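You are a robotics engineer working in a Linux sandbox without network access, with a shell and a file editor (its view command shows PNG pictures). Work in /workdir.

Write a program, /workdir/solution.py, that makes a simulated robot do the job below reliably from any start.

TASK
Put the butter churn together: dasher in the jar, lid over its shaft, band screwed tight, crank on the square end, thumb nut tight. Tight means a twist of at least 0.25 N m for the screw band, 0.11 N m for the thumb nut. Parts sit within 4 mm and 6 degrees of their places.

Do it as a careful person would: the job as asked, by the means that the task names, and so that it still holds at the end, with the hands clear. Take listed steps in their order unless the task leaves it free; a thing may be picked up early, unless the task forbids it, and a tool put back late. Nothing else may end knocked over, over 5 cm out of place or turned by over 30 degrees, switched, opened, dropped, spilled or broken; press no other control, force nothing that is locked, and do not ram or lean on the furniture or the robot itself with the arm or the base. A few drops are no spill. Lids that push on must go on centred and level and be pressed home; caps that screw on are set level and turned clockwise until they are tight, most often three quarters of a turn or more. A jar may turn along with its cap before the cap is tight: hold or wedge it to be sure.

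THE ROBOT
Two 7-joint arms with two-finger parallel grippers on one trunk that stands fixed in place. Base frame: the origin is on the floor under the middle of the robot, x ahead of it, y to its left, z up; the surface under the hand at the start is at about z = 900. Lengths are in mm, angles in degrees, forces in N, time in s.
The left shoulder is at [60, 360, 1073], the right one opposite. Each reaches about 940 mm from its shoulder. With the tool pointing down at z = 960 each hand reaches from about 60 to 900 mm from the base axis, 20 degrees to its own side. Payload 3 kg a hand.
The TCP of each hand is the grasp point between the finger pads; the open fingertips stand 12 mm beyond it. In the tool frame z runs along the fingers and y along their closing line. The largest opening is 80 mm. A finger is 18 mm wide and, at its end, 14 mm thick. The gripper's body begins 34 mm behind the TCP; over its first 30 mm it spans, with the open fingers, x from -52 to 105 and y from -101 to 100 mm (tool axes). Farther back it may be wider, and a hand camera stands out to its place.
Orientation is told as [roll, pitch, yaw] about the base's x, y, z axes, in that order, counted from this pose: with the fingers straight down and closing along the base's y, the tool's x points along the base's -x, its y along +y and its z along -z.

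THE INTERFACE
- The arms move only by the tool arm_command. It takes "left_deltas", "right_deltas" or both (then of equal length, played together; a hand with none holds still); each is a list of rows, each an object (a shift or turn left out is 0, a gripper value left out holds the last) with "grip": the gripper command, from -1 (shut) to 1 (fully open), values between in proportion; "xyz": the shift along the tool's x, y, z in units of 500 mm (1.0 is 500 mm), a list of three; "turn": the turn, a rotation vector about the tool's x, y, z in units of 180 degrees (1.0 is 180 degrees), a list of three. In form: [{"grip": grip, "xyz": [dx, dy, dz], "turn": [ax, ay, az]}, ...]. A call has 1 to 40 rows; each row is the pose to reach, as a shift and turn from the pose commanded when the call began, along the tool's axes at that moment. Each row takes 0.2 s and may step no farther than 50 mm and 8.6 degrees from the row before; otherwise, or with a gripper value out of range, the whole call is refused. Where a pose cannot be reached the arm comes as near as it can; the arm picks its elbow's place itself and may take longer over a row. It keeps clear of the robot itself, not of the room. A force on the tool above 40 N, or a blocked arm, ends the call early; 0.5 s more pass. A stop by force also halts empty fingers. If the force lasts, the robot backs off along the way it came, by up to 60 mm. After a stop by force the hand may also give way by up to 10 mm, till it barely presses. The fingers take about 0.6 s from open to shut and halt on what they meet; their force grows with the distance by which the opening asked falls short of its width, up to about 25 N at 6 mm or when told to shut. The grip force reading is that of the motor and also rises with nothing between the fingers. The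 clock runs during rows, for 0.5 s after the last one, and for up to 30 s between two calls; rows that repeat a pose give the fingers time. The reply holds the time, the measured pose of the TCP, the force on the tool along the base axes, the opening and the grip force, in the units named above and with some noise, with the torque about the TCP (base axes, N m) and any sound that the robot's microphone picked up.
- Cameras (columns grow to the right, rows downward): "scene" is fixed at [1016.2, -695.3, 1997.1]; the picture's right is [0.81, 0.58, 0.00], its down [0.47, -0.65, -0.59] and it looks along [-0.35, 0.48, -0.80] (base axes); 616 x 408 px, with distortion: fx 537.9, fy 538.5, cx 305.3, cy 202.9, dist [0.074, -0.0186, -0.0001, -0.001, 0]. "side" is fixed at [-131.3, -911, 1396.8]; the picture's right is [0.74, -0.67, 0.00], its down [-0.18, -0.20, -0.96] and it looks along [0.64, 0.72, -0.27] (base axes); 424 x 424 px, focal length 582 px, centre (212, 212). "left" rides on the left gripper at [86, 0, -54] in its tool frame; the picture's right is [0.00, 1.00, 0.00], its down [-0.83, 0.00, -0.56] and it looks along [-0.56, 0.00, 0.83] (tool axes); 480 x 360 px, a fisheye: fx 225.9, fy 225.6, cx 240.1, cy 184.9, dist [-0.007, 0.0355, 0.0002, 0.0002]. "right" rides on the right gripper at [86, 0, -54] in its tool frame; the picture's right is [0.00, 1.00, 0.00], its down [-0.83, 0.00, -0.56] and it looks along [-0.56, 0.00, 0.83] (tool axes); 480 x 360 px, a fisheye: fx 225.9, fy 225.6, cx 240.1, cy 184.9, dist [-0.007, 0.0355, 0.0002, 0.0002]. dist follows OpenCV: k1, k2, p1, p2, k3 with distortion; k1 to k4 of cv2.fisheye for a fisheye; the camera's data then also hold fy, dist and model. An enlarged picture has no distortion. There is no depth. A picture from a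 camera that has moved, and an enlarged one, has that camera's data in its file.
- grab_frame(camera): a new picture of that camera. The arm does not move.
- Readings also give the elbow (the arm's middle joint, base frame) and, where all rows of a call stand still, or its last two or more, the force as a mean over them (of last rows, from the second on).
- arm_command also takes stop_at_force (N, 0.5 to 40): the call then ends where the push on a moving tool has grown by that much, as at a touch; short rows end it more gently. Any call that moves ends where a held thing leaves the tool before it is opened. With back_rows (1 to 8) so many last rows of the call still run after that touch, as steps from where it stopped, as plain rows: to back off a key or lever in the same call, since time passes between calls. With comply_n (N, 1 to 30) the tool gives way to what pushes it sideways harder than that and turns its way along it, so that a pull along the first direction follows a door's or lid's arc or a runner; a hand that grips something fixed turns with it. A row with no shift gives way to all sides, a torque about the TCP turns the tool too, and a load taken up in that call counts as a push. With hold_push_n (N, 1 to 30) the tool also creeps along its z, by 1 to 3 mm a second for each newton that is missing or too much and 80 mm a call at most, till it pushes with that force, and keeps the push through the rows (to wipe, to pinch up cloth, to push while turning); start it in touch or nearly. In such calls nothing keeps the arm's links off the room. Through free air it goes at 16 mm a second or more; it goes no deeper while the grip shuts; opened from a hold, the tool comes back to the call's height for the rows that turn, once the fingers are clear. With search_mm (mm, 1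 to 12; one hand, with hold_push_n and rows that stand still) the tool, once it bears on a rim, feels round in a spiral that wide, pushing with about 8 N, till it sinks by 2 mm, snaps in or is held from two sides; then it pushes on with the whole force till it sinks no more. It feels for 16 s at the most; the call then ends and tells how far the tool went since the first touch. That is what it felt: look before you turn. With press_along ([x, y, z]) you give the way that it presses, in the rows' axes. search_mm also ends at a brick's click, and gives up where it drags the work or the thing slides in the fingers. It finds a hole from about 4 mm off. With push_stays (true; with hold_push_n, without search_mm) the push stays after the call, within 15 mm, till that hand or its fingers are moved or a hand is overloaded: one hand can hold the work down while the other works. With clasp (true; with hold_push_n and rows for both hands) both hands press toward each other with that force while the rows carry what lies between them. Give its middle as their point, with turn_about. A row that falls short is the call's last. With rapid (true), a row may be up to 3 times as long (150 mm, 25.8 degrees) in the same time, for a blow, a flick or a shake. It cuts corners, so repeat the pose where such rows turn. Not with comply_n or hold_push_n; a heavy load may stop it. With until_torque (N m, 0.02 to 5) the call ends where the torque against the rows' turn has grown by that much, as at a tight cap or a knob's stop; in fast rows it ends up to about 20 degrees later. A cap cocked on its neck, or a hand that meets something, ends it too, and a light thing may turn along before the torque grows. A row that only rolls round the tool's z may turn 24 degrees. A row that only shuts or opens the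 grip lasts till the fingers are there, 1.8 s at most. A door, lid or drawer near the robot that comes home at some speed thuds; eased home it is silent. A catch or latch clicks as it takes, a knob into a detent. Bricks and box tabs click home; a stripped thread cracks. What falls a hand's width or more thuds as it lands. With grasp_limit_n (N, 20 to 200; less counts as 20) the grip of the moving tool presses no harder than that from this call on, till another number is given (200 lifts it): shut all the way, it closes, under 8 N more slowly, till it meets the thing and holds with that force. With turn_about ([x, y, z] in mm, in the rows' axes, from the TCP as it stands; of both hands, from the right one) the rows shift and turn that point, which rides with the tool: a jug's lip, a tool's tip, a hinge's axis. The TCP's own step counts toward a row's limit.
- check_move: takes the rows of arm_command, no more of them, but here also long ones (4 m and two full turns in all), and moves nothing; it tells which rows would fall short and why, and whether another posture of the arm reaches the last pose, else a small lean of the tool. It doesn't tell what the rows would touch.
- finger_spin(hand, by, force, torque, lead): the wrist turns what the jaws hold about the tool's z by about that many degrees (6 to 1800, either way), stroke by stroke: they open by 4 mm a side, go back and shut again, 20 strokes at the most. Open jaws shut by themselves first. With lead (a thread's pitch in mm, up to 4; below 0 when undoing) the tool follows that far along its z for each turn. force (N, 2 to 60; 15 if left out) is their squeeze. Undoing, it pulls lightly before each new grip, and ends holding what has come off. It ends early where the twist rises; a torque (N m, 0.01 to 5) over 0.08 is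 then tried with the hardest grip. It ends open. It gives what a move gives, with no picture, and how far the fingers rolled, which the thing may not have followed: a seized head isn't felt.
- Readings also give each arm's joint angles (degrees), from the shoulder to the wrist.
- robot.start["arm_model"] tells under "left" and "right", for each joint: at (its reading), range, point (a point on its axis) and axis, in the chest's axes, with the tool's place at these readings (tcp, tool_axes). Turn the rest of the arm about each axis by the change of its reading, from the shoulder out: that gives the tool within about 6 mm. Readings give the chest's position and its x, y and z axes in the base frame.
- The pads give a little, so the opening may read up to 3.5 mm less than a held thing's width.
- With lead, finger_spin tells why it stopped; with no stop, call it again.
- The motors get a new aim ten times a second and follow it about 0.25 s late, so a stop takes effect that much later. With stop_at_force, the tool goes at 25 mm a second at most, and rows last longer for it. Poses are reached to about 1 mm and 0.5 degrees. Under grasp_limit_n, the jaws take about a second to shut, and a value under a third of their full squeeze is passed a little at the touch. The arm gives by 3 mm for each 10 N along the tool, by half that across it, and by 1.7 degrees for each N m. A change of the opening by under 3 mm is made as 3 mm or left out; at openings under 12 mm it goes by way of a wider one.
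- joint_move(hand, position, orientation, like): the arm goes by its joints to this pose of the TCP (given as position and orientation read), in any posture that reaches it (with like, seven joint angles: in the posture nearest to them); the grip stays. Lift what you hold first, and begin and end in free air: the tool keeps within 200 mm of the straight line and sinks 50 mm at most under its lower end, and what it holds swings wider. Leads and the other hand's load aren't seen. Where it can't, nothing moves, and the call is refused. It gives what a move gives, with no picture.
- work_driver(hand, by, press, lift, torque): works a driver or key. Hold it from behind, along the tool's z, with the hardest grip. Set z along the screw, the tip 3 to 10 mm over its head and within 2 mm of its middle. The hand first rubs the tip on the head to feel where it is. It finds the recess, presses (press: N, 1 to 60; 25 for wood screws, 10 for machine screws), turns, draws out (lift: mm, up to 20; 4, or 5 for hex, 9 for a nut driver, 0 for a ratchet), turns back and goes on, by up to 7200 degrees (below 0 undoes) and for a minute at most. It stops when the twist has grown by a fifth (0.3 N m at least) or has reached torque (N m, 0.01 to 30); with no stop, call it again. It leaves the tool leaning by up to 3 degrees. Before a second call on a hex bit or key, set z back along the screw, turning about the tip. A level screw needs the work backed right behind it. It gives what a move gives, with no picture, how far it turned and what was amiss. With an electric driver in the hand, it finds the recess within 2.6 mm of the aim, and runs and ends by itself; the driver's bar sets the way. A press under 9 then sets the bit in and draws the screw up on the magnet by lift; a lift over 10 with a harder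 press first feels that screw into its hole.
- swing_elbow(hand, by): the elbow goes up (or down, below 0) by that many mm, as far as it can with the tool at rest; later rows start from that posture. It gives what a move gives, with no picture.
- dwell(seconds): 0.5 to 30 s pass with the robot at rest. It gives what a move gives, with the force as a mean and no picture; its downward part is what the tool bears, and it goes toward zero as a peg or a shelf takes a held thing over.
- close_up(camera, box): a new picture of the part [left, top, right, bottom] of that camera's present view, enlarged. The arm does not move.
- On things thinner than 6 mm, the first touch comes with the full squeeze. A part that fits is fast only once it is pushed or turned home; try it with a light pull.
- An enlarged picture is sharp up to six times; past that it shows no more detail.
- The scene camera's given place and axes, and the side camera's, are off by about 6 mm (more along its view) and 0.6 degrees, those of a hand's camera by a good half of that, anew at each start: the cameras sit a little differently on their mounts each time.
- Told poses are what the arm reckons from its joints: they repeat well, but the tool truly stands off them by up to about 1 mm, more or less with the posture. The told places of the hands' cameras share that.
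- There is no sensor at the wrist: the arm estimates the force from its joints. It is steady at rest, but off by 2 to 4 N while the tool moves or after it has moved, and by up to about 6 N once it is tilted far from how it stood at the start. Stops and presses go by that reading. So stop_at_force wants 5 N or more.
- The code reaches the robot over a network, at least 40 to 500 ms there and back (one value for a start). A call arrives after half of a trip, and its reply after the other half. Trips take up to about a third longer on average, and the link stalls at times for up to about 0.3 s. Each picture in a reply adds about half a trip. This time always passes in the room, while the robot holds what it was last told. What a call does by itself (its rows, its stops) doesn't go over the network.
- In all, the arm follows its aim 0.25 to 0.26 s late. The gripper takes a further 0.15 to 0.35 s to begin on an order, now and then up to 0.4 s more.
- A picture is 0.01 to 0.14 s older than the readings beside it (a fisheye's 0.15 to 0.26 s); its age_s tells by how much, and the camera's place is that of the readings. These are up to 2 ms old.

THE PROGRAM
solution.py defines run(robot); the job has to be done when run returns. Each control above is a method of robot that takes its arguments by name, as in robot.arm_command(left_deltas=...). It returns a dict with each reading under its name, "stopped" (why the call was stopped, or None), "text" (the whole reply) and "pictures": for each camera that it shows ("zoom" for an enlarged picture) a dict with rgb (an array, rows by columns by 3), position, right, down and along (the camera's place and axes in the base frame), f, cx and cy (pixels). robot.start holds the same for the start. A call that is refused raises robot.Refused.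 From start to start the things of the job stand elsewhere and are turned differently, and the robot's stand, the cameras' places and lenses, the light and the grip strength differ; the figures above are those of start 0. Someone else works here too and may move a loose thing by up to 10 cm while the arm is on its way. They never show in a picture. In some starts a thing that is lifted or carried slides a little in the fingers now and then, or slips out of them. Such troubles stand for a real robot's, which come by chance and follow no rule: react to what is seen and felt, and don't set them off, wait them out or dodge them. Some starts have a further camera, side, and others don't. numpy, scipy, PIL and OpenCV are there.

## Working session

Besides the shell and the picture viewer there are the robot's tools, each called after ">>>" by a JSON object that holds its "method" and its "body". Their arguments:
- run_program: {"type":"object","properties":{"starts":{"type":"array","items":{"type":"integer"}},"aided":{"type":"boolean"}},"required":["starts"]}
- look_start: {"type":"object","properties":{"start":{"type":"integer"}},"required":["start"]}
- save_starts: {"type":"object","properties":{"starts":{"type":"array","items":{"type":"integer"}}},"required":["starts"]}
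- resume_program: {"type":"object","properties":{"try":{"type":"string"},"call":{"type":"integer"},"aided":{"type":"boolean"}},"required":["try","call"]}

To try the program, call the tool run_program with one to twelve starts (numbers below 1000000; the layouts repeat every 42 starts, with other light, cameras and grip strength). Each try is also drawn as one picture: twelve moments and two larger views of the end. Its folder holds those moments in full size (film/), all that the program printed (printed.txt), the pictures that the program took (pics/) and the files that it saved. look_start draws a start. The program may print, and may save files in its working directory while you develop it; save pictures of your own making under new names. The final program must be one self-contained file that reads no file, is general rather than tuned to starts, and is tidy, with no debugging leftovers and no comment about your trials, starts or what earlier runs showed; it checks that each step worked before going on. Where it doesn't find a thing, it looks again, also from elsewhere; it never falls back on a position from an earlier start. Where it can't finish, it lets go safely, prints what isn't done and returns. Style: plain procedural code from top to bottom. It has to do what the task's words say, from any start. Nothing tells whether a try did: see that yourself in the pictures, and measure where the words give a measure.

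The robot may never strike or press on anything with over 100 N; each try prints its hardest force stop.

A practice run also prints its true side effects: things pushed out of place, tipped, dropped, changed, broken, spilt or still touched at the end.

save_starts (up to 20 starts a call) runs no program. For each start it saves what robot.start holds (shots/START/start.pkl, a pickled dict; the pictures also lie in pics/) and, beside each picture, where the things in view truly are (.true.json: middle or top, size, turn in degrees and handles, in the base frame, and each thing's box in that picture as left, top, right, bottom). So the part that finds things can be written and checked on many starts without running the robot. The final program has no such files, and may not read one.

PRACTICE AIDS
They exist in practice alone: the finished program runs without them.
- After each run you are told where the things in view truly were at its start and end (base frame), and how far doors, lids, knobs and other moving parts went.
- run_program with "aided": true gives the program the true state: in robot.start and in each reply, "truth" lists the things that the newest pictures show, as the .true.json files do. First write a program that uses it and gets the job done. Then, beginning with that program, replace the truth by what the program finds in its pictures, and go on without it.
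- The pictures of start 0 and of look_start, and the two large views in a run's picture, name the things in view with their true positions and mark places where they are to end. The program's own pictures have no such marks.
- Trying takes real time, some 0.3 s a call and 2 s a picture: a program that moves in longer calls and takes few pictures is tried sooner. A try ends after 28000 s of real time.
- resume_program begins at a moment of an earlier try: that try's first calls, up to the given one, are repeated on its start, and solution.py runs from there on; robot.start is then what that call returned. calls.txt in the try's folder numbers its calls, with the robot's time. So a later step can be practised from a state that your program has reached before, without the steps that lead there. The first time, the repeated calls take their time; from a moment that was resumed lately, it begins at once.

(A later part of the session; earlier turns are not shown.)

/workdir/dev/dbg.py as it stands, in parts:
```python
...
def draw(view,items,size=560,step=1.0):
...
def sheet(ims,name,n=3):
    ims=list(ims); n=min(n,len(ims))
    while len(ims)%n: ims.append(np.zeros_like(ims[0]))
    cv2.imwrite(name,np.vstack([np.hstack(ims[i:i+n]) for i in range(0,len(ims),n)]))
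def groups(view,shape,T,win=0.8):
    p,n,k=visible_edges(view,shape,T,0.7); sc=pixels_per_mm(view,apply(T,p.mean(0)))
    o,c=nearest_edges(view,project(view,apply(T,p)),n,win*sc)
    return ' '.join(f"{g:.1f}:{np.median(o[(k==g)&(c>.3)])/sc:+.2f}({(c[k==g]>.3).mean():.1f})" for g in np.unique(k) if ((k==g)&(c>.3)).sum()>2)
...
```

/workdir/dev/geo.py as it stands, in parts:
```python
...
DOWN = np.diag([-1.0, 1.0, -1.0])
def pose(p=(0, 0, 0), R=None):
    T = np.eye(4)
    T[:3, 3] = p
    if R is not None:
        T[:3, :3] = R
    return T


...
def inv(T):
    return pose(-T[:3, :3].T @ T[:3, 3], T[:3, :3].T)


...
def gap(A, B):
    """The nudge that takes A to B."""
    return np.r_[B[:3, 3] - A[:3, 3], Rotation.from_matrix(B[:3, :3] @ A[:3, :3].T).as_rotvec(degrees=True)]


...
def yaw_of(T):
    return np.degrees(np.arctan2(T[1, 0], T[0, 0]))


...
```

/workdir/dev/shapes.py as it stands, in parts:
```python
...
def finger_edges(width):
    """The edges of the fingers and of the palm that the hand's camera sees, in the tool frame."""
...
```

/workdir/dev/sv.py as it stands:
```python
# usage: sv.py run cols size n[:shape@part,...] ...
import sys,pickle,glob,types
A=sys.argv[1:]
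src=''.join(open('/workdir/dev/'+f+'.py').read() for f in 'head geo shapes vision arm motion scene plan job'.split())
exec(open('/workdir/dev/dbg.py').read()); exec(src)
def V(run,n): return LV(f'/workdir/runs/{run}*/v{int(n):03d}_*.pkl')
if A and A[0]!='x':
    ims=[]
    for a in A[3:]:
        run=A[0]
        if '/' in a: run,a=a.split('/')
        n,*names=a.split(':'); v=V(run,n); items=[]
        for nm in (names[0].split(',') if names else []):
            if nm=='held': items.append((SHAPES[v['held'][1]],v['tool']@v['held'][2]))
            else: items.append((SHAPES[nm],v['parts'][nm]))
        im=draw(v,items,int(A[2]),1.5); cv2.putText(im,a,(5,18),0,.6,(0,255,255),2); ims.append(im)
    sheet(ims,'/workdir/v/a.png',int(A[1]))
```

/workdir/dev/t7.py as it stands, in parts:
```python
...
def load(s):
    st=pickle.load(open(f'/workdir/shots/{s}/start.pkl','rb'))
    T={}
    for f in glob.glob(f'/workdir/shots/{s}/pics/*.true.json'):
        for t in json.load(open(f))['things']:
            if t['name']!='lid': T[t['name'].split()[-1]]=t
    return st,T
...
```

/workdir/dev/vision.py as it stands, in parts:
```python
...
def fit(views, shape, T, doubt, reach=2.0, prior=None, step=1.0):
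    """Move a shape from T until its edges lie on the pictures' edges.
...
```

View /workdir/v/a.png

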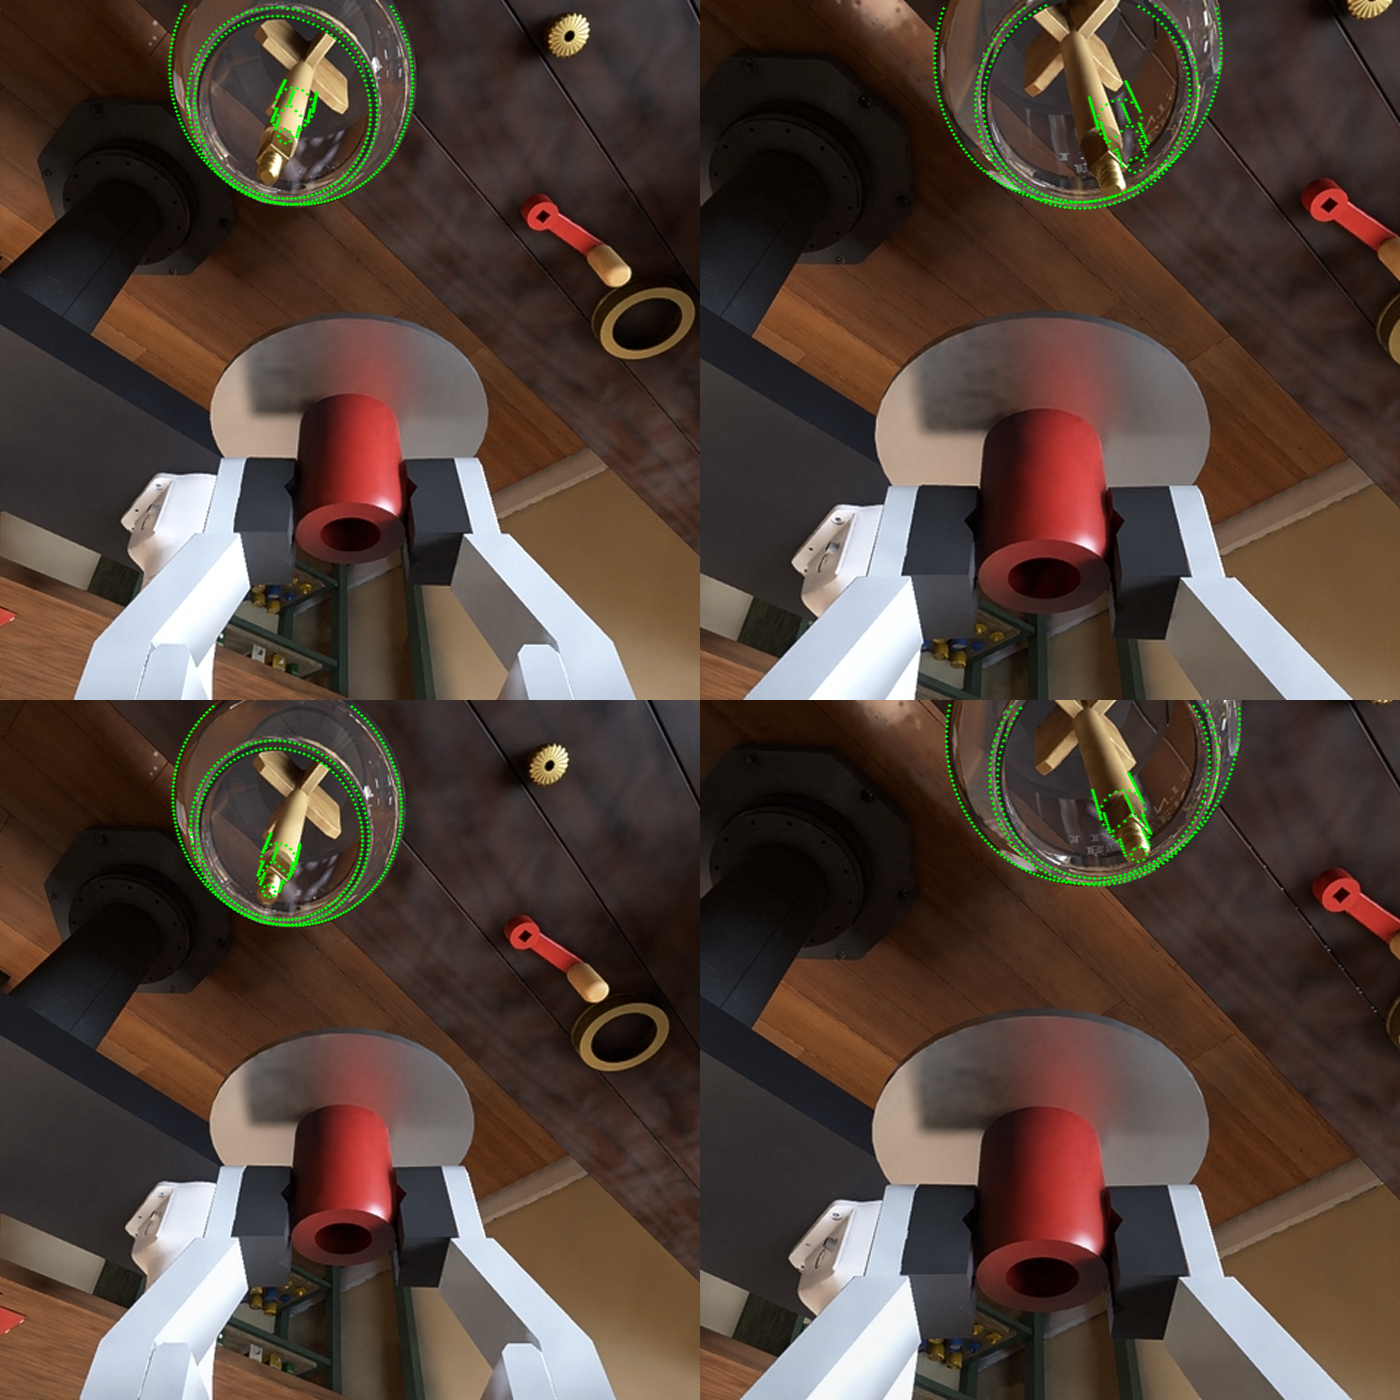

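```bash
cd /workdir/dev; cat > t30.py <<'E'
import sys; sys.argv=['x','x']
exec(open('sv.py').read())
ims=[]
for run in ('034_start0','034_start20'):
  S=pickle.load(open(f'/workdir/runs/{run}/state_survey.pkl','rb'))
  for n in (1,3):
    v=V(run,n); v['blockers']=[]; v['T']=v['told']@S['mounts'][v['hand']]
    print(v['rgb'].shape, v['width'], gap(np.eye(4),S['mounts'][v['hand']]))
    print(groups(v,finger_edges(v['width']),v['tool']))
    ims.append(draw(v,[(finger_edges(v['width']),v['tool'])],600,1.5))
for n in (35,24):
    v=V('034_start0',n); v['blockers']=[]
    print(v['width'],groups(v,finger_edges(v['width']),v['tool'],2))
    ims.append(draw(v,[(finger_edges(v['width']),v['tool'])],600,1.5))
sheet(ims,'/workdir/v/a.png',3)
E
python3 t30.py
```

```text
(480, 480, 3) 40.0 [-1.12 -1.13 -1.23  0.04 -0.1  -0.09]
0.0:+0.01(1.0) 1.0:+0.06(1.0) 2.0:-0.02(1.0) 3.0:-0.07(1.0) 4.0:+0.00(1.0) 5.0:+0.08(1.0) 6.0:+0.06(1.0) 7.0:-0.00(1.0) 8.0:+0.08(1.0) 9.0:-0.05(1.0) 10.0:+0.02(1.0) 11.0:-0.05(1.0) 12.0:+0.15(1.0) 13.0:-0.00(1.0) 14.0:-0.05(1.0) 15.0:-0.04(1.0) 16.0:+0.05(0.9) 17.0:+0.03(1.0) 18.0:-0.10(1.0)
(480, 480, 3) 40.0 [ 1.32  0.02 -0.55  0.21 -0.12 -0.22]
0.0:+0.00(1.0) 1.0:-0.06(1.0) 2.0:+0.01(1.0) 3.0:-0.10(1.0) 4.0:+0.01(1.0) 5.0:-0.00(1.0) 6.0:+0.04(1.0) 7.0:+0.01(1.0) 8.0:+0.04(1.0) 9.0:-0.00(1.0) 10.0:-0.01(1.0) 11.0:+0.03(1.0) 12.0:+0.08(1.0) 13.0:-0.07(1.0) 14.0:-0.00(1.0) 15.0:-0.09(1.0) 16.0:+0.07(0.8) 17.0:-0.02(1.0) 18.0:-0.03(1.0)
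(480, 480, 3) 39.9 [ 2.96 -2.31 -3.58  0.09  0.19  0.08]
0.0:+0.01(1.0) 1.0:-0.04(1.0) 2.0:-0.06(1.0) 3.0:+0.03(1.0) 4.0:-0.03(1.0) 5.0:-0.01(1.0) 6.0:+0.00(1.0) 7.0:+0.05(1.0) 8.0:+0.03(1.0) 9.0:-0.16(1.0) 10.0:-0.16(1.0) 11.0:+0.01(1.0) 12.0:+0.04(1.0) 13.0:+0.00(0.6) 14.0:+0.00(1.0) 15.0:-0.04(1.0) 16.0:+0.05(1.0) 17.0:+0.03(1.0) 18.0:-0.09(0.8)
(480, 480, 3) 39.9 [-1.96  1.22  2.47  0.17  0.03 -0.15]
0.0:+0.01(1.0) 1.0:+0.08(1.0) 2.0:-0.01(1.0) 3.0:+0.01(1.0) 4.0:-0.04(1.0) 5.0:-0.01(1.0) 6.0:+0.05(1.0) 7.0:-0.06(1.0) 8.0:+0.07(1.0) 9.0:-0.19(1.0) 10.0:+0.02(1.0) 11.0:+0.06(1.0) 12.0:+0.08(1.0) 13.0:-0.13(1.0) 14.0:-0.05(1.0) 15.0:-0.12(1.0) 16.0:-0.00(1.0) 17.0:+0.02(1.0) 18.0:-0.15(1.0)
21.6 1.0:-0.75(1.0) 2.0:+0.95(1.0) 3.0:+0.73(1.0) 4.0:-0.80(0.6) 5.0:-0.50(1.0) 6.0:+1.18(1.0) 7.0:+0.19(1.0) 8.0:+0.29(1.0) 9.0:+0.50(1.0) 10.0:+0.63(1.0) 11.0:+1.23(1.0) 12.0:+1.53(1.0) 13.0:+0.76(1.0) 14.0:+0.55(1.0) 15.0:+1.07(1.0) 17.0:+1.68(1.0) 18.0:+1.54(1.0)
9.2 0.0:-0.40(1.0) 1.0:+0.18(1.0) 2.0:+0.49(1.0) 3.0:+0.59(1.0) 4.0:+0.03(1.0) 5.0:-0.03(1.0) 6.0:+0.37(1.0) 7.0:+0.50(1.0) 8.0:+0.47(1.0) 9.0:+0.32(1.0) 10.0:-0.10(1.0) 11.0:+0.23(1.0) 12.0:-0.14(1.0) 14.0:+0.09(1.0) 15.0:+0.29(1.0) 16.0:+0.17(1.0) 17.0:+0.28(0.9) 18.0:+0.32(1.0)
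```

View /workdir/v/a.png

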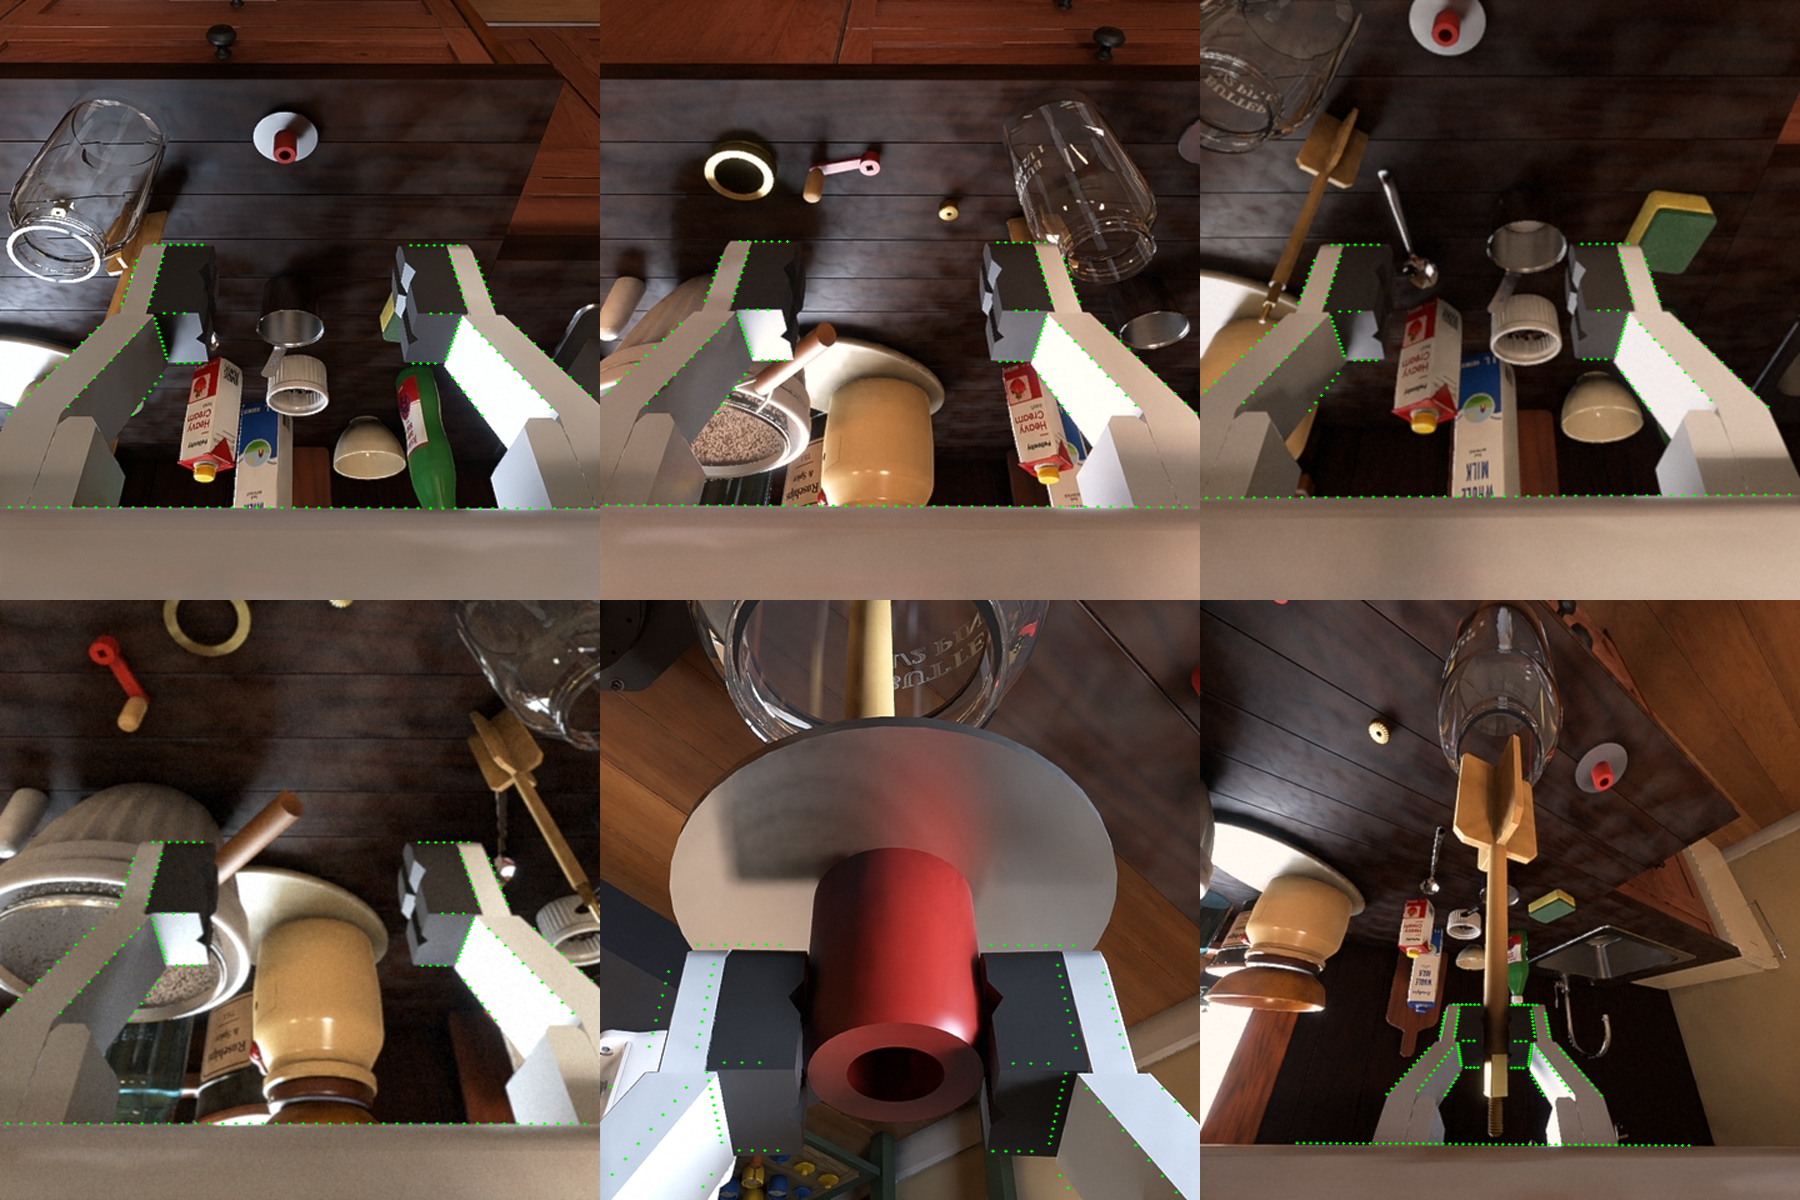

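```bash
cd /workdir/dev; cat > t30.py <<'E'
import sys; sys.argv=['x','x']
exec(open('sv.py').read())
S=pickle.load(open(f'/workdir/runs/034_start0/state_survey.pkl','rb'))
for n in (1,2,30,31,32,33,34,35,36,37,38,39,40,50,51,3,19,24):
    v=V('034_start0',n); A=inv(v['tool'])@v['told']; v['blockers']=[]
    T,s=fit([v],finger_edges(v['width']),v['tool'],np.array([3,3,3,.01,.01,.01]))
    print(n,v['hand'],A[:3,3],gap(np.eye(4),inv(S['cameras'][v['hand']])@A)[3:],v['f'],v['c'],v['width'],(inv(v['tool'])@T)[:3,3],round(s,2))
E
python3 t30.py
```

```text
1 left [ 87.   -0.8 -53.3] [-0.01  0.01 -0.03] [370.1 370.1] [236.8  78.3] 40.0 [-1.66  1.19  0.32] 0.92
2 left [ 86.9  -0.8 -53.3] [-0.02  0.01 -0.03] [225.9 225.6] [239.6 184.4] 40.0 [-0.08 -0.05  0.08] 0.96
30 left [ 86.01   0.45 -53.65] [ 0.03 -0.01 -0.03] [883.4 883.4] [228.7 400.9] 44.0 [0. 0. 0.] 0.0
31 left [ 86.     0.31 -53.45] [ 0.02 -0.03 -0.06] [768.1 768.1] [222.4 196.6] 44.0 [-0.44 -0.   -0.55] 0.98
32 left [ 86.17   0.58 -53.55] [ 0.03 -0.03 -0.04] [557. 557.] [221.7  53.4] 44.0 [-0.69  1.34 -0.25] 0.93
33 left [ 85.78   0.65 -53.7 ] [-0.08 -0.05 -0.05] [343.4 343.4] [232.3 204.8] 21.6 [-1.56  1.45 -0.32] 0.93
34 left [ 85.86   0.37 -53.05] [ 0.04 -0.04 -0.04] [413.8 413.8] [226.5 201.6] 21.6 [-1.4   1.15  0.48] 0.95
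35 left [ 86.14   0.29 -53.7 ] [ 0.05  0.01 -0.07] [644.8 644.8] [221.9  76.2] 21.6 [-1.08  1.15 -0.11] 0.91
36 left [ 86.     0.34 -54.3 ] [0.05 0.09 0.  ] [326.4 326.4] [227.7 215.7] 21.3 [-0.92  1.29 -0.97] 0.94
37 left [ 85.97   0.39 -53.45] [ 0.08 -0.01 -0.06] [416. 416.] [225.1 200.3] 21.3 [-0.9   1.25 -0.07] 0.95
38 left [ 86.     0.18 -53.1 ] [-0.04  0.01 -0.06] [635.2 635.2] [222.1  81.4] 21.3 [-0.93  1.03  0.1 ] 0.93
39 left [ 86.1    0.49 -53.55] [ 0.06 -0.04 -0.09] [945.6 945.6] [221.4 318.8] 43.5 [0. 0. 0.] 0.0
40 left [ 85.98   0.18 -53.3 ] [-0.04  0.03 -0.02] [827.2 827.2] [228.7 574.9] 43.5 [0. 0. 0.] 0.0
50 left [ 85.85  -0.03 -54.17] [ 0.01 -0.01 -0.08] [572.6 572.6] [227.6   1.6] 79.9 [0. 0. 0.] 0.0
51 left [ 85.55  -0.05 -54.17] [ 0.01  0.   -0.07] [430.4 430.4] [227.9  27.3] 79.9 [-1.31  0.74 -0.88] 0.87
3 right [ 86.7   -0.84 -53.  ] [-0.03  0.08  0.06] [368.1 368.1] [235.5  78.9] 40.0 [-0.56 -1.35  0.27] 0.89
19 right [ 87.11  -0.39 -53.64] [-0.01  0.    0.04] [435. 435.] [242.6 488.8] 32.1 [0. 0. 0.] 0.0
24 right [ 87.38  -0.4  -53.41] [-0.02  0.02 -0.01] [196.6 196.6] [237.4 262.1] 9.2 [ 0.76  0.43 -0.41] 0.92
```

```bash
cd /workdir/dev; cat > t30.py <<'E'
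import sys; sys.argv=['x','x']
exec(open('sv.py').read())
for run,N in (('034_start0',62),('034_start20',31)):
  for hand in ('left','right'):
    for n in range(1,N,1 if run[-2]=='t' else 3):
      v=V(run,n)
      if v['hand']!=hand: continue
      A=inv(v['tool'])@v['told']; d=v['tool'][:3,:3]@(A[:3,3]-[86,0,-54])
      print(n,hand[0],v['tool'][:3,3].round(),round(yaw_of(v['tool']@pose(R=DOWN))),A[:3,3]-[86,0,-54],d)
E
python3 t30.py; sed -n 28,40p ../runs/034_start0/calls.txt | cut -c1-200; ls ../runs/034_start0/pics | head -5; cat ../runs/034_start0/pics/$(ls ../runs/034_start0/pics | grep json | sed -n 30p)
```

```text
1 l [ 480.  160. 1201.] 0 [ 1.  -0.8  0.7] [-1.  -0.8 -0.7]
2 l [ 480.  160. 1201.] 0 [ 0.9 -0.8  0.7] [-0.9 -0.8 -0.7]
5 l [ 450.  380. 1201.] 0 [ 0.7 -0.7  0.6] [-0.7 -0.7 -0.6]
7 l [ 660.  380. 1201.] 0 [ 1.2 -0.9  0.9] [-1.2 -0.9 -0.9]
9 l [ 660.  160. 1201.] 0 [ 0.8 -0.6  0.3] [-0.8 -0.6 -0.3]
11 l [ 700.  330. 1201.] -110 [-0.42  0.08  0.24] [-0.04 -0.35 -0.34]
13 l [ 760.  340. 1201.] -175 [0.27 0.77 0.09] [ 0.34 -0.75  0.05]
15 l [ 790.  135. 1202.] 170 [0.14 0.78 0.73] [ 0.34 -0.86 -0.57]
17 l [ 590.  170. 1201.] 170 [0.65 0.52 0.57] [ 0.74 -0.66 -0.17]
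30 l [ 672.  146. 1039.] -140 [0.01 0.45 0.35] [ 0.29 -0.34 -0.35]
31 l [672. 146. 968.] -140 [-0.    0.31  0.55] [ 0.19 -0.24 -0.55]
32 l [672. 146. 930.] -140 [0.17 0.58 0.45] [ 0.49 -0.34 -0.45]
33 l [ 645.  -58. 1163.] -134 [-0.22  0.65  0.3 ] [ 0.32 -0.61 -0.3 ]
34 l [ 627.  -27. 1164.] -134 [-0.14  0.37  0.95] [ 0.17 -0.37 -0.94]
35 l [ 669.  -10. 1144.] -134 [0.14 0.29 0.3 ] [ 0.31 -0.1  -0.3 ]
36 l [ 644.  -58. 1165.] -134 [-0.    0.34 -0.3 ] [ 0.24 -0.24  0.3 ]
37 l [ 619.  -30. 1164.] -133 [-0.03  0.39  0.55] [ 0.27 -0.29 -0.55]
38 l [ 663.  -12. 1145.] -133 [0.   0.18 0.9 ] [ 0.13 -0.13 -0.9 ]
39 l [ 661.  -12. 1144.] -134 [0.1  0.49 0.45] [ 0.42 -0.27 -0.45]
40 l [ 631.  -44. 1165.] -134 [-0.02  0.18  0.7 ] [ 0.12 -0.14 -0.7 ]
50 l [ 662.  -14. 1086.] -110 [-0.15 -0.03 -0.17] [-0.1  -0.2   0.02]
51 l [ 661.  -14. 1061.] -110 [-0.45 -0.05 -0.17] [-0.2  -0.4  -0.18]
52 l [ 660.  -17. 1057.] -110 [-0.48  0.15  0.27] [ 0.07 -0.22 -0.52]
53 l [ 661.  -16. 1054.] -110 [ 0.44  0.39 -0.05] [0.47 0.14 0.33]
54 l [ 664.  -17. 1053.] -110 [-0.09 -0.14 -0.12] [-0.18 -0.09  0.03]
55 l [ 667.  -15. 1052.] -110 [-0.33  0.9  -0.48] [ 0.65 -0.84  0.13]
56 l [ 670.  -20. 1051.] -110 [-0.75  0.26  0.09] [ 0.06 -0.56 -0.57]
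57 l [ 672.  -23. 1042.] -111 [-0.7   0.34  0.14] [ 0.17 -0.52 -0.57]
3 r [ 480. -160. 1201.] 0 [ 0.7  -0.84  1.  ] [-0.7  -0.84 -1.  ]
4 r [ 480. -160. 1201.] 0 [ 0.7  -0.94  1.  ] [-0.7  -0.94 -1.  ]
6 r [ 450. -380. 1200.] 0 [ 0.6  -0.35  1.3 ] [-0.6  -0.35 -1.3 ]
8 r [ 660. -379. 1200.] 0 [ 1.   -0.65  1.  ] [-1.   -0.65 -1.  ]
10 r [ 659. -160. 1201.] 0 [ 0.9 -0.9  1. ] [-0.9 -0.9 -1. ]
12 r [ 700. -330. 1200.] 110 [ 0.83 -0.07  1.31] [ 0.45 -1.04 -1.06]
14 r [ 760. -340. 1201.] 175 [0.27 0.54 0.69] [ 0.53 -0.59 -0.47]
16 r [ 790. -135. 1201.] -170 [-0.3   0.43  0.94] [ 0.28 -0.38 -0.96]
18 r [ 590. -170. 1201.] -170 [0.28 0.73 0.91] [ 0.81 -0.6  -0.65]
19 r [ 787.  -11. 1177.] 40 [ 1.11 -0.39  0.36] [-0.35 -0.81 -0.87]
20 r [ 788.  -10. 1107.] 40 [ 1.57 -0.84  0.67] [-0.25 -1.31 -1.37]
21 r [ 788.  -11. 1068.] 40 [ 1.11 -0.39  0.36] [-0.35 -0.81 -0.87]
22 r [ 690.   28. 1248.] 30 [ 1.02 -0.83  0.76] [-0.02 -0.98 -1.17]
23 r [ 710.   -7. 1245.] 30 [ 1.28 -0.54  0.61] [-0.42 -0.88 -1.17]
24 r [ 663.  -12. 1226.] 30 [ 1.38 -0.4   0.59] [-0.58 -0.81 -1.2 ]
25 r [ 692.   28. 1247.] 30 [ 1.33 -0.32  0.96] [-0.42 -0.62 -1.5 ]
26 r [ 712.   -5. 1245.] 30 [ 1.35 -0.82  0.84] [-0.23 -1.09 -1.4 ]
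27 r [ 664.  -11. 1226.] 31 [1.39 0.22 0.74] [-0.84 -0.25 -1.33]
28 r [ 663.  -11. 1116.] 30 [ 1.42 -0.49  0.89] [-0.44 -0.82 -1.47]
29 r [ 702.   11. 1135.] 30 [ 1.65 -0.56  0.73] [-0.65 -1.02 -1.45]
41 r [ 712. -318. 1026.] -130 [-0.11  0.21  0.71] [ 0.46  0.23 -0.54]
42 r [ 713. -318.  954.] -130 [-0.22  0.46  0.58] [ 0.55 -0.06 -0.54]
43 r [ 713. -319.  915.] -130 [-0.13  0.26  0.65] [ 0.47  0.14 -0.51]
44 r [ 676.  -62. 1151.] -99 [-0.08 -0.19  0.82] [-0.1   0.6  -0.59]
45 r [ 635.  -58. 1151.] -98 [-0.34  0.22  0.11] [ 0.21 -0.12 -0.35]
46 r [ 661.  -16. 1130.] -98 [-0.2  -0.06  0.31] [-0.03  0.16 -0.34]
47 r [ 662.  -16. 1080.] -98 [ 0.07 -0.18  0.36] [-0.13  0.36 -0.14]
48 r [ 661.  -17. 1130.] -98 [-0.12  0.23  0.44] [ 0.27  0.27 -0.34]
49 r [ 655.  -61. 1151.] -98 [-0.43  0.09  0.14] [ 0.07 -0.13 -0.44]
58 r [ 704. -186. 1027.] 103 [1.11 0.47 1.17] [-0.15 -1.44 -0.84]
59 r [ 704. -186.  956.] 103 [1.28 0.3  1.21] [ 0.06 -1.58 -0.84]
60 r [ 704. -186.  917.] 104 [1.23 0.61 1.2 ] [-0.23 -1.6  -0.84]
61 r [ 634.    6. 1151.] 117 [0.83 0.49 1.59] [ 0.12 -1.3  -1.32]
1 l [ 480.  160. 1201.] 0 [ 0.6 -1.   0.4] [-0.6 -1.  -0.4]
7 l [ 661.  380. 1202.] 0 [ 0.6 -1.   1.4] [-0.6 -1.  -1.4]
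13 l [ 760.  340. 1201.] -175 [0.31 1.16 0.49] [ 0.62 -1.11 -0.27]
19 l [ 660.   22. 1179.] 10 [ 1.06 -0.64  0.55] [-0.76 -0.78 -0.8 ]
22 l [ 582.   34. 1249.] 2 [ 0.74 -1.02  1.  ] [-0.42 -1.04 -1.16]
25 l [ 583.   34. 1248.] 2 [ 0.63 -1.11  0.31] [-0.49 -1.13 -0.46]
28 l [ 584.   33. 1256.] 0 [ 0.68 -1.36  0.57] [-0.5  -1.36 -0.73]
4 r [ 480. -160. 1201.] 0 [ 0.7 -1.3  1.4] [-0.7 -1.3 -1.4]
10 r [ 660. -160. 1202.] 0 [ 0.2 -1.2  1.3] [-0.2 -1.2 -1.3]
16 r [ 790. -135. 1201.] -170 [-0.1   0.78  1.07] [ 0.57 -0.69 -0.98]
28 33.4 s arm_command
29 34.3 s arm_command
30 35.3 s arm_command
31 61.0 s arm_command
32 61.3 s close_up
33 65.4 s arm_command
34 65.7 s close_up
35 68.6 s arm_command
36 68.9 s close_up
37 71.2 s arm_command
38 74.2 s arm_command
39 75.5 s arm_command
40 75.7 s close_up
000_left.json
000_left.png
000_right.json
000_right.png
000_scene.json
{"position": [624.6, -57.5, 1247.9], "right": [-0.5075, 0.8616, -0.0014], "down": [0.3783, 0.2243, 0.8981], "along": [0.7742, 0.4553, -0.4397], "f": 192.1, "cx": 205.9, "cy": 263.5, "age_s": 0.184}
```

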